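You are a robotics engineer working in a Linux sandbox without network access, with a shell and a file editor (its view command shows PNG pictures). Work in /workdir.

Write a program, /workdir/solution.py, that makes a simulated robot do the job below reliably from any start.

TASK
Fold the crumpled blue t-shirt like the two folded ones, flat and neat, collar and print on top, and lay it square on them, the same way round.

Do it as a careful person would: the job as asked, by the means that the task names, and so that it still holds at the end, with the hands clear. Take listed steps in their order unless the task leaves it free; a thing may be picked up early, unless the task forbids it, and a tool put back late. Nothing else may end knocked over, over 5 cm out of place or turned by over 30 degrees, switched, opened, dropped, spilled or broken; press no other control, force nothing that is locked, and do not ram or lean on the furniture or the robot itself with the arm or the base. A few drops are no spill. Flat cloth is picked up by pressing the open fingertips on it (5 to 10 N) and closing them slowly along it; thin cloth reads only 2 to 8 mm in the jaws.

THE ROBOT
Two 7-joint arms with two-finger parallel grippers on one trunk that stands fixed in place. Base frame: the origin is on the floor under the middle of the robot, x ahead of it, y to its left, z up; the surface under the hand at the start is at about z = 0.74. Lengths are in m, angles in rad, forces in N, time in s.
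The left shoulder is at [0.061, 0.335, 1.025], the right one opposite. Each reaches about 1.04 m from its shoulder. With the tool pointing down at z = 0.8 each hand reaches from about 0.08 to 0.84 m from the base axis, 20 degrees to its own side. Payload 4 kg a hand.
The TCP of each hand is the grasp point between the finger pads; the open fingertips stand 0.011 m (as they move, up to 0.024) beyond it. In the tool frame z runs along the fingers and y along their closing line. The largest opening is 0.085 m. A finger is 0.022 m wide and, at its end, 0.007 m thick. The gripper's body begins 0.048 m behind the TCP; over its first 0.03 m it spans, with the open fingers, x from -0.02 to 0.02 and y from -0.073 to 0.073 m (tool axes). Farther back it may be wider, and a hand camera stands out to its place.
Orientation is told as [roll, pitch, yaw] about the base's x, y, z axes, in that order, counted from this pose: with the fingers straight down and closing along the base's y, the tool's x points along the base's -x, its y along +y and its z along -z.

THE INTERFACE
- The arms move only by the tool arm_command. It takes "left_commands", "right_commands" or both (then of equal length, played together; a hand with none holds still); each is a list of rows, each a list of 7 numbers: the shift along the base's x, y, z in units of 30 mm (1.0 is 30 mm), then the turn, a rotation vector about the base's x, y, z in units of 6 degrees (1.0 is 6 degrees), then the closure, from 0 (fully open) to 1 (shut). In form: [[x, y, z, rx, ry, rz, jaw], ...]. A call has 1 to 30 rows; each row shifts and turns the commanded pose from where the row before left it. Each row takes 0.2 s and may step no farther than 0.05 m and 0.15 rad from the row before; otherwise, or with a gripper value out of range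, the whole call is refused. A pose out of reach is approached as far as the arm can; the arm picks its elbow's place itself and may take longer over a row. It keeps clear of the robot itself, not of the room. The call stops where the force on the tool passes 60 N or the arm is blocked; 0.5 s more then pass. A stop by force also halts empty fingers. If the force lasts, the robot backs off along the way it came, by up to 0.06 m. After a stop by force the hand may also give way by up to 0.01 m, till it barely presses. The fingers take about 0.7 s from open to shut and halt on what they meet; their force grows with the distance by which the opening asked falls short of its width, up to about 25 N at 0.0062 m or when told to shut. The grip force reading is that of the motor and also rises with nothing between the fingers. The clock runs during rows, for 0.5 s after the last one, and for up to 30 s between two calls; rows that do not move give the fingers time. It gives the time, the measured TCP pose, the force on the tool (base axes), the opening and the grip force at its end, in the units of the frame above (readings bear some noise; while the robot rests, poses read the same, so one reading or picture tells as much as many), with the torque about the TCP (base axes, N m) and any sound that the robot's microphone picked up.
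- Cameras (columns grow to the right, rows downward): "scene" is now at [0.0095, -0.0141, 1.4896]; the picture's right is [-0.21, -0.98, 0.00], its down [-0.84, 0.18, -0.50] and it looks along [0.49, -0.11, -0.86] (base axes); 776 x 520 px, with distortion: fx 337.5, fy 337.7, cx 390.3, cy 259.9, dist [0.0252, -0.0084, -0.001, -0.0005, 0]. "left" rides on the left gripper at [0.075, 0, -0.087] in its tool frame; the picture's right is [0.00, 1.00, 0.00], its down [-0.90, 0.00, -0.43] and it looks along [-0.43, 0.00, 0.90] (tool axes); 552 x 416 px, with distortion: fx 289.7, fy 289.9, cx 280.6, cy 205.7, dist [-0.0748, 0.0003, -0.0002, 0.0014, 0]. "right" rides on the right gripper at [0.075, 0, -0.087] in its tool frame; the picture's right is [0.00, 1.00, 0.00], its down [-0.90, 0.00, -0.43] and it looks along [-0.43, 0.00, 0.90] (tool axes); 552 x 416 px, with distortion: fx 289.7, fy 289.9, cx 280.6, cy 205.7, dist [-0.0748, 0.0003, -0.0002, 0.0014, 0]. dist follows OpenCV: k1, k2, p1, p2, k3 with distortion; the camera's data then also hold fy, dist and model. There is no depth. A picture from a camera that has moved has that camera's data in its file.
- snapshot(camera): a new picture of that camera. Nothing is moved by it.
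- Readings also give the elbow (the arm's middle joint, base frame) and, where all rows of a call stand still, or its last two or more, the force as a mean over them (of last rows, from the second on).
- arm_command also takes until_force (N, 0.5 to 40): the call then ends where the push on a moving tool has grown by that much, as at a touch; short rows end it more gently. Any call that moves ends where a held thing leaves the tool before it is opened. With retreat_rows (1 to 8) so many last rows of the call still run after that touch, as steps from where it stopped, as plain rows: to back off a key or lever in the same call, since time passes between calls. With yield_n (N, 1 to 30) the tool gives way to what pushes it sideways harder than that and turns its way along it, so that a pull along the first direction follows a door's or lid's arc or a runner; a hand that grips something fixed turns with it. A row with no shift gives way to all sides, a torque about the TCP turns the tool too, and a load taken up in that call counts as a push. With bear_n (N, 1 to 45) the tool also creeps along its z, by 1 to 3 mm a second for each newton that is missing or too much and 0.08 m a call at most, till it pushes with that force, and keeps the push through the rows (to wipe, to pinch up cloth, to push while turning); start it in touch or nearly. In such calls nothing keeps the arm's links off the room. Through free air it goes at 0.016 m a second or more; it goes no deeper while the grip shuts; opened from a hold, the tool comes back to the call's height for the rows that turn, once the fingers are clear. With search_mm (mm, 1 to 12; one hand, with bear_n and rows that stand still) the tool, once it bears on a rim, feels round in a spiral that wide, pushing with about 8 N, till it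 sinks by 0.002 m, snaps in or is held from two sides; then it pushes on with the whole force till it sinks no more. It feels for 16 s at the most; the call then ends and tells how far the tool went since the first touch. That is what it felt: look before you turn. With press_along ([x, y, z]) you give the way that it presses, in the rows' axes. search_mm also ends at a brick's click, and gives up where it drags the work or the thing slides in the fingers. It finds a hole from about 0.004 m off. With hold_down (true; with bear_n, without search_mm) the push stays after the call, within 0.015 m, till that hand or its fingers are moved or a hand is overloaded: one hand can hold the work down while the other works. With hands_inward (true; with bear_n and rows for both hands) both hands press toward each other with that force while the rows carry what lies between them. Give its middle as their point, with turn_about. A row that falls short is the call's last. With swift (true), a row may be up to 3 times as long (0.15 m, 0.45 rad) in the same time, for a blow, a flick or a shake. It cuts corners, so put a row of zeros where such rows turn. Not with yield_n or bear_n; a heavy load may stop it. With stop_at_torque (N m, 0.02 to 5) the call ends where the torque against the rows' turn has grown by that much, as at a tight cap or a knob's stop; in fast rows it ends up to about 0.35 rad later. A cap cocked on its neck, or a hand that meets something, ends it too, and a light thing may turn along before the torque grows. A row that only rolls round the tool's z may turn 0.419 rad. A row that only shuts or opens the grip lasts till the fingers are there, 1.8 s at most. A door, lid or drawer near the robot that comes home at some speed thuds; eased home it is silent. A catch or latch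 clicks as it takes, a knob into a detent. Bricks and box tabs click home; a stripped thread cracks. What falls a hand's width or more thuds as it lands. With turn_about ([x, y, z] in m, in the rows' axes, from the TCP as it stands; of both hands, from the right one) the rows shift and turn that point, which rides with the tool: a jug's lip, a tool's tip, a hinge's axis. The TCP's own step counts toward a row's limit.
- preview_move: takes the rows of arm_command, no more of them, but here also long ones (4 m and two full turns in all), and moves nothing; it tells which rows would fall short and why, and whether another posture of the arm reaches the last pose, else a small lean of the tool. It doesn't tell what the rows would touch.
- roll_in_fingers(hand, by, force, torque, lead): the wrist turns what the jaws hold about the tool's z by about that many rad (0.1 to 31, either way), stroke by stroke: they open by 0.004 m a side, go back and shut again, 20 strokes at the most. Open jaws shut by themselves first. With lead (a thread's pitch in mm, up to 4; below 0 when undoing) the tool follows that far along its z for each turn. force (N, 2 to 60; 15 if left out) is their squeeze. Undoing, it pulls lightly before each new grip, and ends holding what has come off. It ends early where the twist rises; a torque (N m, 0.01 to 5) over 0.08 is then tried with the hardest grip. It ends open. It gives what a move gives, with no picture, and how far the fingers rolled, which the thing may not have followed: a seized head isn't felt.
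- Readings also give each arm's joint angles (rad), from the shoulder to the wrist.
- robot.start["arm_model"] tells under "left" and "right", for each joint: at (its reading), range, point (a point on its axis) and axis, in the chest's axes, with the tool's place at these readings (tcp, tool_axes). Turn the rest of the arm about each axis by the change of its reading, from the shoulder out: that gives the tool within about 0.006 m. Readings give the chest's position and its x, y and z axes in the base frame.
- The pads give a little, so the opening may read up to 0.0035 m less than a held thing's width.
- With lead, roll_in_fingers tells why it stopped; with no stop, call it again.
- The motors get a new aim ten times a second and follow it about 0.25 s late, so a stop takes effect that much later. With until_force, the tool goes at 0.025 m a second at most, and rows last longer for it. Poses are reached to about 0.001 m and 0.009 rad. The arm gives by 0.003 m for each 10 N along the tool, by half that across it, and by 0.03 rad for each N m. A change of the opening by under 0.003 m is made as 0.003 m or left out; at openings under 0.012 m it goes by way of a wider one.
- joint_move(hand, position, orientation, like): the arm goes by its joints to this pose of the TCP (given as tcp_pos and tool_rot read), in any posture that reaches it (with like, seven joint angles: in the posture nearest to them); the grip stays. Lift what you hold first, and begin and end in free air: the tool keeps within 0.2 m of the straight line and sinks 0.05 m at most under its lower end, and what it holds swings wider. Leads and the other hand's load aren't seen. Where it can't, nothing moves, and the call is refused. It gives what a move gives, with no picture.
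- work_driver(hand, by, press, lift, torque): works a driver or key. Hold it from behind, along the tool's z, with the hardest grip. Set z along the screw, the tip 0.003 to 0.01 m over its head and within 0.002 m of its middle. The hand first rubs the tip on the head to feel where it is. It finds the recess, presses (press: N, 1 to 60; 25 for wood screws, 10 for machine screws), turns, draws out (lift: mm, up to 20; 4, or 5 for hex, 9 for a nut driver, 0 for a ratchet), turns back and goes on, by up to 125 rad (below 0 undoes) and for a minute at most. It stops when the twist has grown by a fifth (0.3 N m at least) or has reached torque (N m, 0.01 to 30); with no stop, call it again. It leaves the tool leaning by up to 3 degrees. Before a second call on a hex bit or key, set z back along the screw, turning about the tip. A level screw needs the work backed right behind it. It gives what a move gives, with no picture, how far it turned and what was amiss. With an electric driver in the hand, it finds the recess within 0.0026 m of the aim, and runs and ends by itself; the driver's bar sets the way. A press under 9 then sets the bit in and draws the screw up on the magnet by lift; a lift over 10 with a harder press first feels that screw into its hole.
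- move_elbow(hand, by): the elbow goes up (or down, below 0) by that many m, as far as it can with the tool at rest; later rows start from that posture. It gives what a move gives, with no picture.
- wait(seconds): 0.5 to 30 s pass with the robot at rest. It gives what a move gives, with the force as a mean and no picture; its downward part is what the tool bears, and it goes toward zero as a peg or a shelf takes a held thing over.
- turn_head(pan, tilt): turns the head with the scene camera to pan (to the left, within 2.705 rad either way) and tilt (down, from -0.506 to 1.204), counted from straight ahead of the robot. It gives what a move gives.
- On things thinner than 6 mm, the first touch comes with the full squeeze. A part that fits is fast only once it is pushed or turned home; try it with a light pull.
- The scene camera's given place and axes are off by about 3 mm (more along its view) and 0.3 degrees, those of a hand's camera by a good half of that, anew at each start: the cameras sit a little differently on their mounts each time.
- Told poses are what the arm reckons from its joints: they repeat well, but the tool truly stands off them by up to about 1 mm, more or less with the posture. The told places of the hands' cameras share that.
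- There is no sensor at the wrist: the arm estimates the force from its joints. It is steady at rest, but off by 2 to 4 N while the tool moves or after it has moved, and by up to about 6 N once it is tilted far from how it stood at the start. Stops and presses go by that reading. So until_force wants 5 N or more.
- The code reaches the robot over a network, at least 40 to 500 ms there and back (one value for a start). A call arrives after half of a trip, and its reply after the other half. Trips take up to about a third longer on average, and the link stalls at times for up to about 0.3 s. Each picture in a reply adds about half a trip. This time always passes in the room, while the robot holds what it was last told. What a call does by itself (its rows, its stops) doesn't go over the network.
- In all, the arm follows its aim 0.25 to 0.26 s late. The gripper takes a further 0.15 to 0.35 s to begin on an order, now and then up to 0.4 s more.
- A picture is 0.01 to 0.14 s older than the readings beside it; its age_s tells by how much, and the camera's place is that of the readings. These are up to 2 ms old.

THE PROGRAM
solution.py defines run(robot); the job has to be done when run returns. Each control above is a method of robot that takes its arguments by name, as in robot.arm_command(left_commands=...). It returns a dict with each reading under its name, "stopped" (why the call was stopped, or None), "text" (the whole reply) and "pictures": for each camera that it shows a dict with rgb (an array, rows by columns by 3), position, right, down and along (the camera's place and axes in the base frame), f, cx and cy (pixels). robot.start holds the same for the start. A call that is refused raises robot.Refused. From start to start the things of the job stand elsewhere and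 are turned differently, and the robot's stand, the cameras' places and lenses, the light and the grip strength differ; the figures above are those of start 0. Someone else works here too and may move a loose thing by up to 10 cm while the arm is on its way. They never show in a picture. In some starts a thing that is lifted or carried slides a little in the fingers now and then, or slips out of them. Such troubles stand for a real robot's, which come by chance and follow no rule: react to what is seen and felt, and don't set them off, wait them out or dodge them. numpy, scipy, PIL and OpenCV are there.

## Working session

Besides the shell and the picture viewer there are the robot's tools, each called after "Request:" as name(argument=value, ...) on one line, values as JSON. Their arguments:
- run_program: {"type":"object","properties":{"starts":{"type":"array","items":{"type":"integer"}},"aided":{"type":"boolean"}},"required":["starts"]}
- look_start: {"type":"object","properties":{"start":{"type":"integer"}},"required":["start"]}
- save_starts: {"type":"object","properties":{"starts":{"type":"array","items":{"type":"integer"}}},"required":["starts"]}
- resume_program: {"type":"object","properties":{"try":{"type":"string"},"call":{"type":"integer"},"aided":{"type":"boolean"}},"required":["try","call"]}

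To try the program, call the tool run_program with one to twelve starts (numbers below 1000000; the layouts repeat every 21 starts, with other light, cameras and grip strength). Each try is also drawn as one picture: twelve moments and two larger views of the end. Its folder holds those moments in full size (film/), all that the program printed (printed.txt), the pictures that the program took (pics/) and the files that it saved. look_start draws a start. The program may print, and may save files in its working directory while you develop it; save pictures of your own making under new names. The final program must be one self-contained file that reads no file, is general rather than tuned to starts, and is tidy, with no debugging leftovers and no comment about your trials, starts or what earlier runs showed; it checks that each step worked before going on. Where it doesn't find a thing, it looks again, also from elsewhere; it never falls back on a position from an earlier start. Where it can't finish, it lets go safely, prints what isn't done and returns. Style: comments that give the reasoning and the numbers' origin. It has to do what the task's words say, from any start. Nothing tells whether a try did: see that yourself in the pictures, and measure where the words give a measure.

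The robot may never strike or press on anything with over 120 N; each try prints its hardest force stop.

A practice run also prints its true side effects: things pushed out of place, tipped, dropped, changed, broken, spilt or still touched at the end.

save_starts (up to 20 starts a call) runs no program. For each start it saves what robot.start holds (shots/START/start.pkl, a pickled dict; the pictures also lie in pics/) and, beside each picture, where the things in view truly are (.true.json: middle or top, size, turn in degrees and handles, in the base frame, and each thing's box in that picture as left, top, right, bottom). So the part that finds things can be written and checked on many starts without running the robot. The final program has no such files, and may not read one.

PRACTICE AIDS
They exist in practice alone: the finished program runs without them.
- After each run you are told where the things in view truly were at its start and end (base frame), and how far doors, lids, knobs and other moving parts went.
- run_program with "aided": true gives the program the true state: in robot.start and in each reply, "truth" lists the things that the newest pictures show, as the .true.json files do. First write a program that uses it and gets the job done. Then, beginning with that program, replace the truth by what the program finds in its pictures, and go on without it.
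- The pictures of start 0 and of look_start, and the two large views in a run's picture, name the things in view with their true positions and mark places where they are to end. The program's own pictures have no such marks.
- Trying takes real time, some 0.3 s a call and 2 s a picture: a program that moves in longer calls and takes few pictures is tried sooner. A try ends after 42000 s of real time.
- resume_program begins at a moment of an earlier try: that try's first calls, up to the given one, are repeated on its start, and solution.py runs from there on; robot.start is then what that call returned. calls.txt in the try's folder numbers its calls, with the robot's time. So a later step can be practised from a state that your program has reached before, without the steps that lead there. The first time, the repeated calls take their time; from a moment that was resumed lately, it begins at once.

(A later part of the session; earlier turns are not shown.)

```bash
# The folds that give this size. The side folds take 0.005 m more than half the width for their bend.
CREASE_U, FOLD_V = COLLAR[0] - FOLDED[0], FOLDED[1] / 2 + 0.005
# A side fold is pinched just inside the crease and just inside the shoulder, where the hem lies under it.
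FOLD_ENDS = (0.014, 0.176)


def misfit(measures):
    """Sum of squared deviations, from rows of (value seen, value when all is well, tolerable deviation)."""
    seen, usual, spread = np.array(measures).T
    return np.sum(((seen - usual) / spread) ** 2)


def reach(points, axis, sign, at):
    """How far these points go along +-u or +-v, within 0.015 m of a value of the other coordinate."""
    return np.max(sign * points[np.abs(points[:, 1 - axis] - at) < 0.015, axis], initial=-1)


def find_wheel(view, within):
    """The hub of the print's wheel within this mask, or None: a light ring with dark cloth beside it."""
    light = (np.clip(view.light - 1, 0, 2) / 2 + ~view.blue) * view.cloth
    size = int(0.06 / CELL)
    off_rim = np.abs(CELL * np.hypot(*np.mgrid[-size:size + 1, -size:size + 1]) - WHEEL_RADIUS)
    rim, beside = off_rim < 0.003, np.abs(off_rim - 0.009) < 0.002
    score = cv2.filter2D(light.astype("f4"), -1, (rim / rim.sum() - beside / beside.sum()).astype("f4"))
    score *= within
    peak = (score > 0.9 * score.max()) & (dist(GRID, GRID.reshape(-1, 2)[score.argmax()]) < 0.01)
    return GRID[peak].mean(0) if score.max() > 0.5 else None       # a whole rim scores over 1


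def find_print(view, within):
    """The frame of a print whose wheel lies in this mask: from its hub toward the collar; or None."""
    wheel = find_wheel(view, within)
    if wheel is None:
        return None
    radius = dist(GRID, wheel)
    letters = GRID[(view.yellow | view.ink) & (radius > WHEEL_RADIUS + 0.011) & (radius < 0.11)]
    if len(letters) < 60:       # the whole line covers about 400 cells
        return None

    def on_line(angle):
        u, v = (2 * (Frame(wheel, angle).local(letters) + [TEXT_BELOW_WHEEL, 0]) / TEXT_SIZE).T
        return np.sum(np.exp(-u ** 2 - v ** 8))

    return Frame(wheel, max(heading(wheel - letters.mean(0)) + np.arange(-0.4, 0.4, 0.005), key=on_line))


def find_pile(picture, within=True):
    """The frame of the pile, from its middle toward its collar, or None."""
    view = View(picture, PILE_HEIGHT)
    for _ in range(2):      # the loose shirt may show its wheel too, but not in a clean rectangle
        badge = find_print(view, within)
        if badge is None:
            return None
        pile = Frame(badge.world((WHEEL_BELOW_MIDDLE, 0)), badge.angle)
        top, near, around = (region(pile.world(rectangle(FOLDED + extra))) for extra in (-0.03, 0.08, 0.12))
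        if view.cloth[top].mean() > 0.7 and view.cloth[around & ~near].mean() < 0.25:
            return pile
        within = within & (dist(GRID, badge.origin) > WHEEL_RADIUS)
    return None


def find_side(outline, within_reach, leeway):
    """The hem corner and the sleeve tip of a side of the shirt that lies free, or None.

    From the one to the other the outline runs straight to the notch of the armpit and then round
    the cuff. The lengths are those of the flat outline, less a tenth for cloth that lies loosely.
    Of two good sides the one nearer to the robot is taken.
    """
    def depth(part, way):
        return way * (part - part[0]) @ leftward(unit(part[-1] - part[0]))

    if outline.area < 0.075:    # less than half of the flat shirt's 0.14 m2 is still a heap
        return None
    sides = []
    corners = [c for c in outline.corners(widest=2.5) if within_reach(c.point)]
    for (hem, sleeve), way in itertools.product(itertools.permutations(corners, 2), (1, -1)):
        steps = way * (sleeve.index - hem.index) % len(outline.edge)
        if not 0.28 < steps * CELL < 0.46:
            continue
        path = outline.edge[(hem.index + way * np.arange(steps + 1)) % len(outline.edge)]
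        notch = int(np.clip(np.argmax(depth(path, way)), 5, steps - 5))
        error = misfit([(dist(hem.point, sleeve.point), 0.30, 0.025),
                        (notch * CELL, 0.22, 0.025),                                # the side seam
                        (np.abs(depth(path[:notch], way)).max(), 0.004, 0.008),     # its bow
                        (depth(path, way)[notch], 0.06, 0.015),                     # depth of the armpit
                        ((steps - notch) * CELL, 0.128, 0.02),                      # round the cuff
                        (-depth(path[notch:], way).min(), 0.018, 0.01),             # the cuff's corner
                        (hem.angle, 1.9, 0.25),
                        (sleeve.angle, 1.9, 0.25)])
        if error < leeway:
            sides.append((error + 30 * path[:, 0].mean(), hem, sleeve))
    return min(sides, key=lambda side: side[0])[1:] if sides else None


def find_waist(view, outline, leeway):
    """For a shirt that lies open and print up: the left and right end of its middle fold. Else None.

    Ridges shift the cloth about, so each side is fitted by itself, from its sleeve to its hem.
    """
    badge = find_print(view, outline.mask)
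    # With the collar toward the robot the arms would have to cross.
    if badge is None or outline.area < 0.11 or abs(badge.angle) > 1.9:
        return None
    start = outline.fit(Frame(badge.world((-WHEEL_U, 0)), badge.angle), OUTLINE)
    ends, gaps = [], []
    for side in (1, -1):
        model = OUTLINE[(side * OUTLINE[:, 1] > 0.1) & (OUTLINE[:, 0] > 0.06)]
        frame = outline.fit(start, model)
        seam = outline.edge[outline.tree.query(frame.world((CREASE_U, side * ARMPIT[1])))[1]]
        ends.append(seam - side * 0.014 * frame.axes[1])     # a finger's half width and 3 mm inside it
        gaps.append(np.median(outline.gap(frame.world(model))))
    line = Frame(np.mean(ends, 0), heading(ends[0] - ends[1]) - np.pi / 2)
    wheel = line.local(badge.origin)
    measures = [(dist(*ends), 0.282, 0.02), (outline.area, 0.134, 0.007),
                (gaps[0], 0.002, 0.003), (gaps[1], 0.002, 0.003),
                (wheel[0], WHEEL_U - CREASE_U - 0.003, 0.006), (wheel[1], 0, 0.018),
                (wrap(line.angle - badge.angle), 0, 0.1)]
    print("waist", np.array(ends).tolist(), round(np.degrees(line.angle), 1), "seen", np.array(measures)[:, 0], "error", round(misfit(measures), 1))  #DEV
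    return ends if misfit(measures) < leeway else None


def find_half(view, outline, leeway):
    """For a shirt whose lower half is folded under: the near and far end of its right fold. Else None."""
    wheel = find_wheel(view, outline.mask)
    if wheel is None or not 0.06 < outline.area < 0.1:
        return None
    # The crease is the straight edge that passes nearest to the wheel.
    angle = min(np.arange(0, 2 * np.pi, 0.02), key=lambda a: np.max((wheel - outline.edge) @ toward(a)))
    frame, stations = Frame(wheel, angle), np.linspace(-FOLD_V, FOLD_V, 9)
    slope, below = np.polyfit(stations, [reach(frame.local(outline.points), 0, -1, v) for v in stations], 1)
    frame = Frame(frame.world((-below, 0)), angle + np.arctan(slope))
    cloth, corners = frame.local(outline.points), frame.local([c.point for c in outline.corners(0.016, 2.75)])
    left, right = (corners[np.argmin(dist(corners, (FOLDED[0], v)))] for v in (COLLAR[1], -COLLAR[1]))
    collar, crease = (left + right) / 2, [-reach(cloth, 0, -1, v) for v in stations]
    measures = [(below, WHEEL_U - CREASE_U, 0.01), (np.ptp(crease), 0.003, 0.005),
                (collar[0], FOLDED[0], 0.008), (collar[1], 0, 0.012),
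                (left[0] - right[0], 0, 0.012), (left[1] - right[1], 0.096, 0.012),
                (reach(cloth, 1, 1, 0.015), ARMPIT[1], 0.015), (reach(cloth, 1, -1, 0.015), ARMPIT[1], 0.015)]
    print("half", frame.origin, round(np.degrees(frame.angle), 1), "seen", np.array(measures)[:, 0], "error", round(misfit(measures), 1), "area", round(outline.area, 4))  #DEV
    if misfit(measures) > leeway:
        return None
    # If the cloth is sheared, the fold follows the collar most of the way, to keep that in the middle.
    return list(frame.world([(crease[0] + FOLD_ENDS[0], -FOLD_V), (FOLD_ENDS[1], 0.8 * collar[1] - FOLD_V)]))


def neatness(picture, pile):
    """By how much the shirt on the pile keeps within the task's measures, seen from straight above.

    These are 0.025 m for its size and its edges, taken for the print's place too, and 0.015 m for
    what sticks out. The collar stands 0.01 m out of the shoulder line by the shirt's own cut.
    """
    view = View(picture, PILE_HEIGHT + 0.02)
    near = dist(GRID, pile.origin) < 0.25
    parts, wheel = pieces(view.cloth & near, 0.02), find_wheel(view, near)
    if not parts or wheel is None:
        return -np.inf
    cloth = pile.local(GRID[parts[0]])
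    margins = [0.025 - np.abs(np.ptp(cloth, axis=0) - FOLDED).max(),
               0.025 - np.abs(pile.local(wheel) + [WHEEL_BELOW_MIDDLE, 0]).max()]
    for axis, sign in itertools.product((0, 1), (-1, 1)):
        edge = np.median([reach(cloth, axis, sign, at) for at in np.linspace(-0.07, 0.07, 8)])
        farthest = np.max(sign * cloth[:, axis])
        allowed = 0.025 if (axis, sign) == (0, 1) else 0.015
        margins += [0.025 - abs(farthest - FOLDED[axis] / 2), allowed - (farthest - edge)]
    print("packet u", cloth[:, 0].min().round(3), cloth[:, 0].max().round(3), "v", cloth[:, 1].min().round(3), cloth[:, 1].max().round(3), "wheel", pile.local(wheel) + [WHEEL_BELOW_MIDDLE, 0], "margins", (np.array(margins) * 1000).round().astype(int))  #DEV
    return min(margins)

E
cat > dev/e_job.py <<'E'

# ---------------------------------------------------------------- the job

# Parked, the hands hide neither shirt nor pile, and every joint is near the middle of its range.
PARK = {"left": np.array([0.66, 0.12, 1.04]), "right": np.array([0.66, -0.40, 1.02])}
PARK_STANCE = [0.35, 0, 0]
PARK_JOINTS = {"left": [0.2, 0.5, 0.1, 1.2, 0, 1.1, -0.3], "right": [-0.15, 0.45, 0, 1.35, 0, 1.0, 0.15]}
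# Pan and tilt: the first shows the whole table, the others look left, right and further out.
HEAD_POSES = ((-0.2, 0.85), (0.15, 1.05), (-0.5, 1.05), (-0.1, 0.6))
# The table, measured in top views: its depth to the back wall, its right edge, the middle of its free part.
TABLE_DEPTH, RIGHT_EDGE, MIDDLE_Y = 0.70, -0.48, -0.21
PINCH_GAP = 0.04        # this much cloth is gathered into a pinch
INSET = 0.015           # from a corner to the middle of its pinch, so that both fingers stand on cloth
ROUNDS, STACKINGS = 40, 4       # the job takes five rounds and one stacking if nothing goes wrong


class Setback(Exception):
    """A step did not come out as it should."""


class GiveUp(Exception):
    """The job cannot be finished."""


class Job:
    def __init__(self, robot):
        self.robot, self.arms = robot, Arms(robot)
        self.pile = self.front = self.far = self.head = self.picture = self.view = None
        self.bias = np.zeros(3)                 # what has to be added to the scene camera's place
        self.tried = collections.Counter()      # steps since the shirt was last opened up
        self.fresh_starts = self.misses = self.stackings = 0
        self.stacked = False                    # the shirt was brought over the pile and not seen elsewhere since

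    # ------------------------------------------------------------ looking

    def snapshot(self, head=HEAD_POSES[0]):
        if head != self.head:
            self.robot.turn_head(pan=head[0], tilt=head[1])
        picture = self.robot.snapshot(camera="scene")["pictures"]["scene"]
        self.head, self.picture = head, dict(picture, position=picture["position"] + self.bias)
        return self.picture

    def search(self, find, fresh=True):
        """What find makes of a picture. If that is None, it is tried with the head turned elsewhere."""
        found = None if fresh else find(self.picture)
        for head in HEAD_POSES:
            if found is None:
                found = find(self.snapshot(head))
        return found

    def peek(self):
        """A picture of the pile from straight above, by the left hand's camera.

        The lean puts the pile in the upper half of the picture, clear of the open fingers.
        """
        arms, eye, facing = self.arms, above(self.pile.origin, 0.43), 1.0
        stance = np.r_[0.22 * toward(facing), facing]
        stance = choose_stances(arms.last(), {"left": eye - tool_rotation(stance).apply(HAND_CAMERA)},
                                {"left": facing}, arms.wall, lean=stance[:2])["left"]
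        arms.to({"left": eye - tool_rotation(stance).apply(HAND_CAMERA)}, 0.5, opening=JAWS, stances={"left": stance})
        arms.run()
        picture = self.robot.snapshot(camera="left")["pictures"]["left"]
        self.park(["left"])
        return picture

    def survey(self):
        """Finds the pile and the table."""
        for hand in ("right", "left"):
            self.arms.swing_to(hand, PARK[hand], PARK_STANCE, PARK_JOINTS[hand])
        self.pile = self.search(find_pile)
        if self.pile is None:
            raise GiveUp("the pile of folded shirts is not in sight")
        self.front = self.search(lambda picture: front_edge(picture, self.pile.origin[0]), fresh=False)
        if self.front is None:
            raise GiveUp("the table's front edge is not in sight")
        self.arms.wall = self.front + TABLE_DEPTH
        self.far = min(self.arms.wall - 0.07, 0.98)     # the fingertips keep off the wall and within reach
        # The scene camera's mounting error misplaces things by up to 0.01 m. The hand's camera is
        # nearer and truer, so the pile as it sees it corrects all later pictures.
        close = find_pile(self.peek(), dist(GRID, self.pile.origin) < 0.1)
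        print("pile", self.pile.origin, np.degrees(self.pile.angle), "front", self.front, "close", close and (close.origin, np.degrees(close.angle)))  #DEV
        if close and dist(close.origin, self.pile.origin) < 0.018:
            self.bias[:2], self.pile = close.origin - self.pile.origin, close

    def follow_pile(self, picture):
        """Takes note if the pile was moved, which may be by 0.1 m; its wheel is 0.034 m off its middle."""
        pile = find_pile(picture, dist(GRID, self.pile.origin) < 0.17)
        print("pile now", pile and (pile.origin, np.degrees(pile.angle)))  #DEV
        if pile and dist(pile.origin, self.pile.origin) > 0.008:
            self.pile = pile

    def find_shirt(self, picture):
        """The outline of the largest piece of cloth beside the pile, or None."""
        self.view = View(picture, 0.005)
        corners = self.pile.world(rectangle(FOLDED + [0.016, 0.027]))   # the lower shirt lies a little askew
        box = np.vstack([corners, [seen_on_table(picture, above(c, PILE_HEIGHT)) for c in corners]])
        hidden = region(cv2.convexHull(box.astype("f4"))[:, 0])
        parts = pieces(self.view.cloth & ~hidden & (GRID[..., 1] > RIGHT_EDGE - 0.05), 0.004)
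        return Outline(parts[0]) if parts else None

    def look(self):
        shirt = self.search(self.find_shirt)
        if shirt is None:
            raise Setback("the shirt is not in sight")
        return shirt

    # ------------------------------------------------------------ gripping and carrying

    def off_pile(self, point):
        """The distance from the pile's edge."""
        return dist(np.maximum(np.abs(self.pile.local(point)) - FOLDED / 2, 0), 0)

    def within_reach(self, point):
        """Whether this point is on the table, with room for the open fingers."""
        return (self.front + 0.01 < point[0] < self.far + 0.01 and point[1] > RIGHT_EDGE - 0.01
                and self.off_pile(point) > 0.03)

    def holding(self):
        """The hands with cloth in them: empty jaws shut to 0, the thinnest pinch reads 0.0016 m."""
        return [h for h in HANDS if self.arms.pose[h][6] == 0 and self.arms.opening(h) > 0.0008]

    def play(self, hands=(), **options):
        """Plays the queued moves; these hands must then hold the cloth."""
        if not self.arms.run(**options):
            raise Setback("a move was cut short")
        if not set(hands) <= set(self.holding()):
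            raise Setback("the cloth is not in the fingers")

    def pinch(self, spots, facings, free=False, gap=PINCH_GAP, ridge=0.0058, floor=0.0):
        """Presses the open fingertips on the cloth and gathers it into a ridge along the facing."""
        arms = self.arms
        stances = choose_stances(arms.last(), {h: above(spots[h], floor) for h in spots}, facings, arms.wall,
                                 level=True, free=free)

        def step(height, **how):
            # A leaning finger touches with the corner of its tip, 0.01 m off its middle.
            arms.to({h: above(spots[h], floor + height + 0.010 * np.sin(dist(stances[h][:2], 0))) for h in spots},
                    stances=stances, **how)

        step(0.06, speed=0.6, opening=gap)
        if min(map(self.off_pile, spots.values())) < 0.13:
            # The pile may have been moved by 0.1 m since the last look, so here the hand feels its way.
            self.play()
            step(0.011, rows=2)
            self.play(until_force=15)
        else:
            step(0.011, rows=1)
        # The arm gives by 0.003 m for 10 N, so 0.001 to 0.003 m too deep is the 5 to 10 N that cloth needs.
        for height in (-0.002, -0.003):
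            step(height, rows=1)
        for opening, height in zip(np.linspace(gap, 0.013, 4)[1:], (-0.001, -0.003, -0.001)):
            step(height, rows=1, opening=opening)
        # The squeeze builds up slowly. A row that changes only the grip waits for it, for 1.8 s at
        # most, so the order to shut is given twice, with the ridge's thickness asked in between.
        for opening in (0.0, ridge, 0.0):
            arms.by(spots, 0, rows=1, opening=opening)
        self.play(spots)

    def pinch_corners(self, corners):
        self.pinch({h: c.point + INSET * c.inward for h, c in corners.items()},
                   {h: heading(c.inward) for h, c in corners.items()}, free=True)

    def span(self):
        return dist(self.arms.tip("left"), self.arms.tip("right"))

    def carry(self, tips, **how):
        """Takes both hands to these points. They turn with the line between them, which stays taut."""
        ends = [np.array([t[h] for h in HANDS]) for t in ({h: self.arms.tip(h) for h in HANDS}, tips)]
        lines = [left - right for left, right in ends]
        turn = wrap(heading(lines[1]) - heading(lines[0]))
        count = int(abs(turn) / 0.45) + 1       # within such a step the line shortens by under 3 %
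        for part in np.arange(1, count + 1) / count:
            middle = (1 - part) * ends[0].mean(0) + part * ends[1].mean(0)
            first, last = Rotation.from_rotvec([[0, 0, part * turn], [0, 0, (part - 1) * turn]]).apply(lines)
            line = (1 - part) * first + part * last
            self.arms.to({"left": middle + line / 2, "right": middle - line / 2}, turn=turn / count, **how)

    def let_go(self, hands, away=(0, 0), gap=PINCH_GAP, rise=0.06):
        self.arms.by(hands, 0, rows=1, opening=gap)
        self.arms.by(hands, np.r_[away, 0.03], rows=1)
        self.arms.by(hands, [0, 0, rise], rows=1)

    def put_down(self, hands):
        arms = self.arms
        if hands:
            arms.to({h: above(arms.tip(h), min(arms.tip(h)[2] - TABLE, 0.025)) for h in hands})
            self.let_go(hands)

    def park(self, hands=HANDS):
        """Ends the queued moves with the hands out of the view, and unwinds an arm that needs it."""
        arms = self.arms
        arms.to({h: PARK[h] for h in hands}, 0.6, stances={h: PARK_STANCE for h in hands})
        there = arms.run()
        if not there:       # a move by the joints has to begin in free air
            arms.by(hands, [0, 0, 0.1], opening=PINCH_GAP)
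            arms.run()
        for hand in hands:
            wound = np.abs(np.subtract(arms.reading[hand + "_joint angles"], PARK_JOINTS[hand])).max() > 1.2
            if wound or not there:
                arms.swing_to(hand, PARK[hand], PARK_STANCE, PARK_JOINTS[hand])

    def clear(self):
        """Lays down what the hands hold, in the middle of the table if it is aloft, and parks them."""
        arms, held = self.arms, self.holding()
        if any(arms.tip(h)[2] > TABLE + PILE_HEIGHT for h in held):
            # Both hands rise and leave the pile side by side; then there is room to park an empty one.
            for aside in (0, min(-0.1 - arms.tip("right")[1], 0)):
                arms.to({h: above(arms.tip(h) + [0, aside, 0], 0.4) for h in HANDS})
            if len(held) == 1:
                self.park([other(held[0])])
            tips = np.array([arms.tip(h)[:2] for h in held])
            middle = np.array([max(self.front + 0.3, 0.55), MIDDLE_Y])
            for at, height in ((middle, 0.4), (middle - [0.1, 0], 0.025)):
                arms.to({h: above(at + tip - tips.mean(0), height) for h, tip in zip(held, tips)})
        self.put_down(held)
        arms.by(HANDS, [0, 0, 0.05], opening=PINCH_GAP)
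        self.park()

    # ------------------------------------------------------------ spreading

    def take_ends(self, shirt):
        """Takes the heap by two far-apart corners.

        The right hand lifts it by a tip. What then hangs lowest is the corner of the shirt that is
        farthest from there; laid down toward the right, the shirt trails it at its left end.
        """
        arms = self.arms
        if dist(arms.tip("left"), PARK["left"]) > 0.02:
            self.park()
        badge = find_print(self.view, shirt.mask)
        collar = [badge.world((COLLAR[0] - WHEEL_U, v)) for v in (-COLLAR[1], COLLAR[1])] if badge else []

        def rank(corner):       # in reach first, then sharp; a point of the collar counts as sharper
            beyond = max(dist(corner.point, SHOULDER_AT["right"][:2]) - 0.83, 0)
            on_collar = any(dist(point, corner.point) < 0.03 for point in collar)
            return 5 * (not self.within_reach(corner.point)) + 10 * beyond + corner.angle - 1.5 * on_collar

        corners = sorted(shirt.corners(widest=3), key=rank)
        tip = corners[self.misses // 2 % len(corners)]      # after two misses the next best one is tried
        self.misses += 1
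        self.pinch({"right": tip.point + INSET * tip.inward}, {"right": 0.0}, free=True)
        self.misses = 0
        # The shirt's diagonal is about 0.5 m, so from that height its end just touches the table.
        x = max(self.front + 0.17, 0.48)
        arms.by(["right"], [0, 0, 0.1])
        arms.to({"right": above((x, -0.03), 0.51)}, 0.4, turn=-arms.last()["right"][5])
        arms.by(["right"], [0, -0.01, -0.01], rows=1)
        arms.to({"right": above((x, -0.12), 0.40)}, 0.4)
        arms.to({"right": above((x, -0.41), 0.16)}, 0.4)
        self.play(["right"])
        cloth = self.look().points
        end = cloth[np.argmax(cloth[:, 1])]
        inward = unit(cloth[dist(cloth, end) < 0.03].mean(0) - end)
        self.pinch({"left": end + INSET * inward}, {"left": 0.0}, free=True)

    def stretch_and_lay(self):
        """Lifts the shirt, draws it taut between the hands, and lays it down away from the robot."""
        def hold(ahead, height, span, **how):
            x = min(max(self.front + 0.05, 0.42) + ahead, self.far)
            self.carry({"left": above((x, MIDDLE_Y + span / 2), height),
                        "right": above((x, MIDDLE_Y - span / 2), height)}, **how)

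        hold(0, 0.42, min(self.span() + 0.01, 0.5), speed=0.35)
        self.play(HANDS)
        hold(0, 0.42, 0.54, speed=0.05)     # no two points of the shirt are farther apart than this
        self.arms.run(until_force=5)        # the least that stands out from the force reading's noise
        self.play(HANDS)
        span = self.span() - 0.015
        print("span", span)  #DEV
        drop = np.clip(0.79 - span, 0.3, 0.42)      # the wider it is held, the less far it hangs
        hold(0.01, drop, span)
        hold(drop + 0.03, 0.04, span)
        self.play(HANDS)

    def open_up(self, shirt):
        """Spreads the heap till a side lies free; if none does, a hand changes over to the lowest corner."""
        def lowest(outline):
            return min(outline.corners(), key=lambda c: c.point[0] + (not self.within_reach(c.point)))

        self.take_ends(shirt)
        self.stretch_and_lay()
        for hand in HANDS:
            shirt = self.look()
            if find_side(shirt, self.within_reach, 14):
                break
            across = lowest(shirt).point[1] - MIDDLE_Y
            if abs(across) > 0.15:      # far to one side, only that side's hand gets there
                hand = "left" if across > 0 else "right"
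            self.put_down([hand])
            self.play()
            self.pinch_corners({hand: lowest(self.look())})
            self.stretch_and_lay()
        self.put_down(HANDS)
        self.play()

    def lay_by_side(self, shirt, hem, sleeve):
        """Hangs the shirt from one side, where it falls open like a sheet, and lays it flat, print up.

        Drawn toward the side that is held, it keeps its face up; drawn the other way, it turns over.
        """
        hem_hand, to_hem = ("left", 1) if hem.point[1] > sleeve.point[1] else ("right", -1)
        print_up = (self.view.ink & shirt.mask).sum() > 40      # a tenth of the print's cells
        self.pinch_corners({hem_hand: hem, other(hem_hand): sleeve})
        left, right = (self.arms.tip(h)[:2] for h in HANDS)
        outward = np.copysign(1, leftward(left - right) @ (shirt.centre - right))
        way = outward if print_up else -outward     # along x
        print("side lay", way, "ink", (self.view.ink & shirt.mask).sum(), "span", self.span())  #DEV

        def hold(x, height, tilt, **how):
            # The pinches are 0.307 m apart on the cloth. The sleeve stands out from the side, so the
            # hem's hand is lower by tilt while the shirt hangs, and lags behind once it lies.
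            lag = 0.045 - 1.1 * tilt
            width = np.sqrt(0.307 ** 2 - lag ** 2 - tilt ** 2)
            y = MIDDLE_Y - 0.115 * to_hem
            self.carry({other(hem_hand): above((x, y), height),
                        hem_hand: above((x - way * lag, y + to_hem * width), height - tilt)}, **how)

        # The shirt is 0.49 m from tip to tip. The hands go 0.53 m, which draws it smooth at the end.
        near = max(self.front + 0.04, 0.31) if way < 0 else np.clip(self.front - 0.02, 0.35, 0.5)
        start, end = (near, min(near + 0.53, self.far - 0.01))[::int(way)]
        self.arms.by(HANDS, [0, 0, 0.1])
        if way > 0:
            hold(start + 0.04, 0.33, 0.02)
        hold(start, 0.5, 0.025)
        hold(start + 0.01 * way, 0.48, 0.025, rows=2)
        hold(end - 0.12 * way, 0.11, 0.02)
        hold(end, 0.015, 0)
        self.play(HANDS)
        self.let_go(HANDS)
        self.park()

    # ------------------------------------------------------------ folding

    def half_place(self):
        """Where the crease is to lie: beside the pile, with the collar to the far right.

        There the left hand gets to the near end of the right fold, and the right one to its far end.
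        """
        place = Frame((max(self.front + 0.11, 0.45), 0), -0.65)
        left_side = place.world([(0, ARMPIT[1]), SLEEVE - (CREASE_U, 0)])[:, 1].max()
        pile_side = self.pile.world(rectangle(FOLDED))[:, 1].min()
        return Frame(place.origin + [0, min(pile_side - 0.035 - left_side, -0.04)], place.angle)

    def halve(self, ends):
        """Hangs the shirt from its middle fold and lays it down toward the crease, the collar on top."""
        across = heading(ends[0] - ends[1])
        self.pinch(dict(zip(HANDS, ends)), dict.fromkeys(HANDS, across), free=True)
        place = self.half_place()

        def hold(frame, u, height, width=0.146, **how):     # 0.003 m more than the cloth has keeps it taut
            self.carry({h: above(frame.world((u, v)), height) for h, v in zip(HANDS, (width, -width))}, **how)

        # The upper half hangs 0.23 m. It touches down 0.05 m too far out and is drawn smooth from there.
        hold(Frame(np.mean(ends, 0), across - np.pi / 2), 0, 0.2, dist(*ends) / 2)
        hold(place, 0.29, 0.27)
        hold(place, 0.28, 0.22, speed=0.2)
        hold(place, 0.22, 0.17, speed=0.2)
        lean = 0.4 * place.axes[0]      # fingers that point along the cloth lay the crease over
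        hold(place, 0.04, 0.035, speed=0.2, lean=lean)
        hold(place, 0, 0.012, speed=0.15, lean=lean)
        self.play(HANDS)
        self.let_go(HANDS, -0.02 * place.axes[0], gap=0.03)
        self.park()

    def fold_onto_pile(self, ends):
        """Hangs the halved shirt from its right fold and lays it on the pile in an S.

        The right side hangs down behind the rest and ends up under it. Going left and down at 45
        degrees lays the left side on the pile; coming back lays the middle over both.
        """
        if abs(heading(ends[1] - ends[0]) - self.half_place().angle) > 0.7:
            raise Setback("the halved shirt lies turned")
        along = heading(ends[1] - ends[0])
        self.pinch(dict(zip(HANDS, ends)), dict.fromkeys(HANDS, along), gap=0.045, ridge=0.0075)
        if self.arms.opening("right") < 0.004:      # one layer: the hem under the shoulder was missed
            self.let_go(["right"], gap=0.05, rise=0.01)
            self.pinch({"right": ends[1]}, {"right": along}, gap=0.05, ridge=0.0075, floor=-0.001)

        def hold(line, back, height, **how):
            """Holds the fold taut, so far left of this line and so high over the pile's top."""
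            self.carry({h: above(line.world((u, back)), PILE_HEIGHT + height)
                        for h, u in zip(HANDS, (-0.003, dist(*ends) + 0.003))}, **how)

        # The left sleeve's tip hangs 0.346 m below the fold.
        self.arms.by(HANDS, [0, 0, 0.05])
        hold(Frame(ends[0], along), 0.06, 0.25)
        hold(Frame(ends[0], along), 0.04, 0.37)
        self.play(HANDS)
        self.follow_pile(self.snapshot())
        # Let go, the bunched cloth opens out by 0.007 m at the crease and by 0.017 m at the fold.
        edge = Frame(self.pile.world(np.array([FOLD_ENDS[0] + 0.007, 0.017]) - FOLDED / 2), self.pile.angle)
        hold(edge, 0, 0.37, speed=0.25)
        # On the way left, back and height add up to the cloth's length from the fold to where it
        # would meet this line again: twice the packet's width, less 0.02 m for the two bends.
        length = 2 * FOLDED[1] - 0.02
        hold(edge, length - 0.35, 0.35, rows=3)
        hold(edge, length - 0.16, 0.16, speed=0.2)
        hold(edge, 0.15, 0.155, speed=0.15)
        lean = 0.3 * edge.axes[1]
        hold(edge, 0.03, 0.045, speed=0.2, lean=lean)
        hold(edge, 0, 0.016, speed=0.15, lean=lean)
        self.stacked = True
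        self.play(HANDS)
        self.stackings += 1
        self.let_go(HANDS, -0.02 * edge.axes[1], gap=0.03, rise=0.08)
        self.park()

    def take_off_pile(self):
        """Takes the shirt back to the table, by a pinch right of its middle, where the elbow has room."""
        self.pinch({"left": self.pile.world((0.03, -0.04))}, {"left": 0.0}, free=True, floor=PILE_HEIGHT + 0.003)
        self.arms.by(["left"], [0, 0, 0.1])
        self.play(["left"])
        self.tried.clear()
        self.clear()

    # ------------------------------------------------------------ deciding

    def advance(self, shirt):
        """Takes the latest step that the shirt's shape allows; if that keeps failing, starts afresh.

        Each shape has seven or eight measures, so a misfit of that size means that all are just
        tolerable. The leeway grows with each attempt, so that a small flaw cannot hold the job up.
        """
        def in_reach(ends):
            return ends and all(map(self.within_reach, ends))

        tried, grace = self.tried, 2 * max(self.fresh_starts - 1, 0)
        half = tried["halve"] and tried["stack"] < 2 and find_half(self.view, shirt, 11 + grace)
        waist = tried["halve"] < 2 and find_waist(self.view, shirt, 3 + 4 * tried["lay"] + grace)
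        side = tried["lay"] < 3 and find_side(shirt, self.within_reach, 20)
        if in_reach(half):
            tried["stack"] += 1
            self.fold_onto_pile(half)
        elif in_reach(waist):
            tried["halve"] += 1
            self.halve(waist)
        elif side:
            tried["lay"] += 1
            self.lay_by_side(shirt, *side)
        else:
            tried.clear()
            self.fresh_starts += 1
            self.open_up(shirt)

    def lies_neatly(self):
        """Measures the shirt on the pile. At first it has to keep 0.004 m within the task's measures."""
        margin = neatness(self.peek(), self.pile)
        print(f"The shirt is on the pile, with {1000 * margin:.0f} mm to spare.")
        return margin >= max(0.006 - 0.002 * self.stackings, 0)

    def work(self):
        self.survey()
        for _ in range(ROUNDS):
            try:
                shirt = self.find_shirt(self.snapshot())
                # A heap covers 0.03 m2; with less than half of that beside the pile, the shirt is on it.
                self.stacked &= shirt is None or shirt.area < 0.015
                if not self.stacked:
                    self.follow_pile(self.picture)
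                    shirt = self.search(self.find_shirt, fresh=False)
                    if shirt is None:
                        raise GiveUp("the shirt is not in sight")
                    self.advance(shirt)
                elif self.lies_neatly():
                    return
                elif self.stackings < STACKINGS:
                    self.take_off_pile()
                else:
                    raise GiveUp("the shirt is on the pile, but not neat")
            except Setback as trouble:
                print("Setback:", trouble)
                self.clear()
        raise GiveUp("the shirt is not folded on the pile")


def run(robot):
    job = Job(robot)
    try:
        job.work()
    except GiveUp as reason:
        print("Not done:", reason)
        job.clear()
E
cat > dev/mk.sh <<'E'
cd /workdir; cat dev/a_base.py dev/b_arms.py dev/c_see.py dev/d_shirt.py dev/e_job.py "$@" > solution.py
if [ -n "$FINAL" ]; then sed -i '/#DEV$/d' solution.py; fi
E
FINAL=1 sh dev/mk.sh; python3 -m pyflakes solution.py 2>&1 | head; awk 'length>120{print FILENAME": "FNR": "length}' solution.py; wc -l solution.py; python3 -c "import solution"
```

```text
102:        sharpest = (angle <= ndi.minimum_filter1d(angle, 2 * k - 1, mode="wrap")) & (angle <= max(widest, angle.min()))
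    found = np.nonzero((x < before) & (step > 0.15))[0]$
    return x[found[0] + np.argmax(step[found[0]:found[0] + 4])] if len(found) else None$
$
python3.13: No module named pyflakes
1065 solution.py
```

```bash
cd /workdir && cat dev/a_base.py dev/b_arms.py
```

```text
"""Folds the crumpled blue t-shirt and lays it on the pile of folded ones.

The cloth is limp and keeps no crease, so every fold is made by hanging the shirt from two
pinches and laying it down along a path:

1. open it up by two far-apart corners, till one of its sides lies free;
2. lay it flat and print up by the hem corner and the sleeve tip of that side;
3. hang it from the middle of both side seams and lay it down with the lower half underneath;
4. hang it from its right fold line and lay it on the pile in an S, which folds both sides under.

After each step a picture decides which step comes next, so a slip or a shirt that someone has
moved only sets the job back. At the end the result is measured from above, and redone if need be.
Lengths are in m and angles in rad; heights count from the table top.
"""
import collections
import itertools

import cv2
import numpy as np
from scipy import ndimage as ndi
from scipy.spatial import cKDTree
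from scipy.spatial.distance import cdist
from scipy.spatial.transform import Rotation

HANDS = ("left", "right")
TABLE = 0.74        # z of the table top, as given


# ---------------------------------------------------------------- plane geometry

def unit(v):
    return np.asarray(v, float) / np.linalg.norm(v)


def dist(a, b):
    return np.linalg.norm(np.asarray(a, float) - b, axis=-1)


def heading(v):
    return np.arctan2(v[1], v[0])


def toward(angle):
    return np.array([np.cos(angle), np.sin(angle)])


def wrap(angle):
    return (angle + np.pi) % (2 * np.pi) - np.pi


def leftward(v):
    return np.array([-v[1], v[0]])


def above(xy, height):
    return np.array([xy[0], xy[1], TABLE + height])


def other(hand):
    return HANDS[1 - HANDS.index(hand)]


def resample(line, step):
    """Points at equal steps along a polyline."""
    line = np.asarray(line, float)
    length = np.r_[0, np.cumsum(dist(line[1:], line[:-1]))]
    at = np.arange(0, length[-1], step)
    return np.stack([np.interp(at, length, line[:, 0]), np.interp(at, length, line[:, 1])], 1)


def rectangle(size):
    return np.array([(-1, -1), (1, -1), (1, 1), (-1, 1)]) * size / 2


class Frame:
    """Coordinates on the table: u along a heading, v to its left."""

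    def __init__(self, origin, angle):
        self.origin, self.angle = np.asarray(origin, float), wrap(angle)
        self.axes = np.array([toward(angle), leftward(toward(angle))])

    def world(self, points):
        return self.origin + np.asarray(points) @ self.axes

    def local(self, points):
        return (np.asarray(points) - self.origin) @ self.axes.T


# ---------------------------------------------------------------- the arms

SHOULDER_AT = {"left": np.array([0.061, 0.335, 1.025]), "right": np.array([0.061, -0.335, 1.025])}
UPPER_ARM, FOREARM = 0.421, 0.314       # link lengths, from robot.start["arm_model"]
TIP = 0.024                             # the shut fingertips stand this far beyond the TCP
WRIST = 0.3095 + TIP                    # from the fingertips to the wrist's centre
JAWS = 0.085                            # largest opening
TOOL_DOWN = Rotation.from_matrix(np.diag([-1.0, 1.0, -1.0]))
HAND_CAMERA = np.array([0.075, 0, -0.087 - TIP])    # from the fingertips, in the tool's axes
# Balls that cover a hand: distance behind the fingertips, offset to the camera's side, radius.
# Five more cover the arm; those at the elbow are large, since the arm picks the elbow's place itself.
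HAND_BALLS = np.array([(0.03, 0, 0.02), (0.09, 0, 0.045), (0.16, 0, 0.045), (0.24, 0, 0.05),
                       (WRIST, 0, 0.055), (0.111, 0.075, 0.025), (0.19, 0.055, 0.04)])
BALL_RADII = np.r_[HAND_BALLS[:, 2], 0.06, 0.07, 0.085, 0.08, 0.07]


def tool_rotation(stance):
    """The tool's rotation for a stance [lean x, lean y, facing], or for an array of them.

    The hand starts upright, its camera toward the heading "facing" and its fingers closing across
    that; the fingers then swing toward the lean vector by its length in rad. With the lean along
    the facing both fingertips stay level, so such a hand can pinch on the table.
    """
    x, y, facing = np.moveaxis(np.asarray(stance, float), -1, 0)
    return (Rotation.from_rotvec(np.stack([y, -x, 0 * x], -1))
            * Rotation.from_rotvec(np.stack([0 * x, 0 * x, facing + np.pi], -1)) * TOOL_DOWN)


def postures(hand, tip, stances):
    """For an array of stances: the balls that cover the arm (elbow up), and how strained it is."""
    axes = tool_rotation(stances).as_matrix()
    x, z = axes[:, :, 0], axes[:, :, 2]
    balls = tip - HAND_BALLS[:, :1] * z[:, None] + HAND_BALLS[:, 1:2] * x[:, None]
    wrist = tip - WRIST * z
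    length = dist(wrist, SHOULDER_AT[hand])[:, None]
    line = (wrist - SHOULDER_AT[hand]) / length
    up = np.array([0, 0, 1.0]) - line * line[:, 2:]
    foot = (UPPER_ARM ** 2 - FOREARM ** 2 + length ** 2) / (2 * length)
    rise = np.sqrt(np.maximum(UPPER_ARM ** 2 - foot ** 2, 0))
    elbow = SHOULDER_AT[hand] + foot * line + rise * up / dist(up, 0)[:, None]
    forearm = wrist[:, None] + np.array([0.33, 0.67, 1.0])[:, None] * (elbow - wrist)[:, None]
    upper_arm = elbow[:, None] + np.array([0.25, 0.5])[:, None] * (SHOULDER_AT[hand] - elbow)[:, None]
    along, outward = (wrist - elbow) / FOREARM, toward(heading(line.T))
    bend = np.arccos(np.clip(np.sum(along * z, -1), -1, 1))
    droop = np.sum(np.cross(along, z)[:, :2] * leftward(outward).T, 1)
    forward = np.sum((elbow - SHOULDER_AT[hand])[:, :2] * outward.T, 1)
    excess = ((length[:, 0] - 0.69) / 0.02,     # the arm is straight at 0.735 m
              (0.29 - length[:, 0]) / 0.02,     # and folded at 0.24 m
              (bend - 1.75) / 0.1,              # the wrist bends by 2.04 rad at most
              (0.25 - droop) / 0.1,             # and has to flip over to bend upward
              (0.16 - forward) / 0.04,          # an upright upper arm lets the elbow swing about
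              (0.32 - wrist[:, 0]) / 0.04,      # and so does a wrist near the chest
              (wrist[:, 1] - 0.22) / 0.03)      # the elbow stands 0.12 m further left, by the side wall
    return np.concatenate([balls, forearm, upper_arm], 1), sum(np.maximum(e, 0) ** 2 for e in excess)


def choose_stances(poses, tips, facings, wall, level=False, free=False, lean=(0, 0)):
    """Stances for the hands in tips: within reach, clear of each other and little changed.

    A level hand leans only along its facing; any other leans as it needs, by preference as in
    lean. With free, the facing of a level hand is no more than a wish. wall is the back wall's x.
    """
    options = {}
    for hand in HANDS:
        now = poses[hand]
        if hand not in tips:
            options[hand] = now[None, 3:6], postures(hand, now[:3], now[None, 3:6])[0], np.zeros(1)
            continue
        tip = np.asarray(tips[hand], float)
        if level:
            radial = heading(tip - SHOULDER_AT[hand])
            choices = radial + (np.arange(-1.9, 1.91, 0.06) if free
                                else wrap(facings[hand] - radial) + np.arange(-0.3, 0.31, 0.1))
            # Leaning back by more than 0.42 rad would bring the hand's camera near the table.
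            facing, size = (a.ravel() for a in np.meshgrid(choices, np.arange(-0.42, 1.2, 0.06)))
            stances = np.c_[(size * toward(facing)).T, facing]
            # The fingers are alike, so a facing half a turn off does as well.
            cost = (0.8 if free else 20) * np.sin(facing - facings[hand]) ** 2
            cost += 0.1 * (facing - radial) ** 2 + size ** 2
        else:
            leans = np.mgrid[-0.72:1.45:0.08, -1.12:1.13:0.08].reshape(2, -1).T
            stances = np.c_[leans, np.full(len(leans), facings[hand])]
            cost = dist(leans, lean) ** 2 + 0.5 * dist(leans, now[3:5]) ** 2
        balls, strain = postures(hand, tip, stances)
        strain += (np.maximum((balls[..., 0] + BALL_RADII).max(1) - wall + 0.03, 0) / 0.01) ** 2
        best = np.argsort(cost + strain)[:200]
        options[hand] = stances[best], balls[best], (cost + strain)[best]
    a, b = (options[hand][1].reshape(-1, 3) for hand in HANDS)
    count = len(BALL_RADII)
    apart = cdist(a, b).reshape(-1, count, len(b) // count, count) - BALL_RADII[:, None, None] - BALL_RADII
    # The robot refuses to bring its arms closer than about 0.03 m; a gap of 0.055 m leaves a margin.
    crowding = (np.maximum(0.055 - apart.min((1, 3)), 0) / 0.02) ** 2
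    cost = options["left"][2][:, None] + options["right"][2] + crowding
    picks = np.unravel_index(np.argmin(cost), cost.shape)
    return {hand: options[hand][0][i] for hand, i in zip(HANDS, picks) if hand in tips}


class Arms:
    """Keeps each hand's commanded pose as [fingertips x, y, z, lean x, lean y, facing, opening].

    Moves are queued with to() and by() and then played in as few calls as possible by run().
    """

    def __init__(self, robot):
        self.robot, self.reading, self.wall = robot, robot.start, np.inf
        self.pose, self.rotation, self.queue, self.used = {}, {}, [], set()
        for hand in HANDS:
            self.sync(hand, self.opening(hand))

    def opening(self, hand):
        return self.reading[hand + "_opening"]

    def measured(self, hand):
        rotation = Rotation.from_euler("xyz", self.reading[hand + "_tool_rot"]) * TOOL_DOWN
        return self.reading[hand + "_tcp_pos"] + rotation.apply([0, 0, TIP]), rotation

    def sync(self, hand, opening):
        """Takes the measured pose as the commanded one, as the robot does after a stop."""
        tip, rotation = self.measured(hand)
        x, _, z = rotation.as_matrix().T
        lean = np.arccos(np.clip(-z[2], -1, 1)) * toward(heading(z))
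        facing = heading(Rotation.from_rotvec([-lean[1], lean[0], 0]).apply(x))
        self.pose[hand], self.rotation[hand] = np.r_[tip, lean, facing, opening], rotation

    def last(self):
        return self.queue[-1] if self.queue else self.pose

    def tip(self, hand):
        return self.last()[hand][:3].copy()

    def to(self, tips, speed=0.3, rows=None, opening=None, stances=None, turn=0.0, lean=(0, 0)):
        """Queues a straight move of the fingertips, in which the hands' facings change by turn."""
        start = self.last()
        stances = stances or choose_stances(start, tips, {h: start[h][5] + turn for h in tips}, self.wall, lean=lean)
        goals = {h: np.r_[tips[h], stances[h], start[h][6] if opening is None else opening] for h in tips}
        if rows is None:
            # A row takes 0.2 s; it may turn 0.15 rad, or more if the call is swift (over 0.25 m/s).
            angle = max(dist(goals[h][3:6], start[h][3:6]) for h in tips)
            length = max(dist(goals[h][:3], start[h][:3]) for h in tips) + TIP * angle
            rows = int(np.ceil(max(length / (0.2 * speed), angle / max(0.14, 0.5 * speed), 1)))
        for part in np.arange(1, rows + 1) / rows:
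            self.queue.append({h: start[h] + part * (goals.get(h, start[h]) - start[h]) for h in HANDS})
        self.used |= set(tips)

    def by(self, hands, shift, speed=0.3, rows=None, opening=None):
        """Queues the same shift for these hands, with their stances kept."""
        self.to({h: self.tip(h) + shift for h in hands}, speed, rows, opening,
                {h: self.last()[h][3:6] for h in hands})

    def call(self, control, **arguments):
        """Uses one of the robot's controls. False if it was refused or stopped."""
        try:
            self.reading = getattr(self.robot, control)(**arguments)
        except self.robot.Refused as reason:
            print("Refused:", reason)
            return False
        return not self.reading["stopped"]

    def run(self, **options):
        """Plays the queue. False if the robot stopped or fell short; the rest is then dropped."""
        queue, hands, self.queue, self.used = self.queue, self.used, [], set()
        for first in range(0, len(queue), 30):
            rows = {hand: [] for hand in hands}
            for poses in queue[first:first + 30]:
                for hand in hands:
                    pose, rotation = poses[hand], tool_rotation(poses[hand][3:6])
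                    shift = (pose[:3] - rotation.apply([0, 0, TIP])
                             - self.pose[hand][:3] + self.rotation[hand].apply([0, 0, TIP]))
                    turn = (rotation * self.rotation[hand].inv()).as_rotvec()
                    closure = np.clip(1 - pose[6] / JAWS, 0, 1)
                    rows[hand].append(np.r_[shift / 0.03, turn / np.radians(6), closure].round(6).tolist())
                    self.pose[hand], self.rotation[hand] = pose, rotation
            steps = np.vstack(list(rows.values()))
            # A plain row may shift by 0.05 m and turn by 0.15 rad: 1.67 and 1.43 in the rows' units.
            swift = dist(steps[:, :3], 0).max() > 1.65 or dist(steps[:, 3:6], 0).max() > 1.42
            done = self.call("arm_command", **{h + "_commands": r for h, r in rows.items()},
                             **(dict(options, swift=True) if swift else options))
            astray = [h for h in hands if not done or dist(self.measured(h)[0], self.pose[h][:3]) > 0.015]
            for hand in astray:
                self.sync(hand, self.pose[hand][6])
            if astray:
                return False
        return True

    def swing_to(self, hand, tip, stance, joints):
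        """Goes by the joints to a pose, in the posture nearest to these joint angles."""
        rotation = tool_rotation(stance)
        self.call("joint_move", hand=hand, position=(tip - rotation.apply([0, 0, TIP])).tolist(),
                  orientation=(rotation * TOOL_DOWN.inv()).as_euler("xyz").tolist(), like=joints)
        self.sync(hand, self.pose[hand][6])
```

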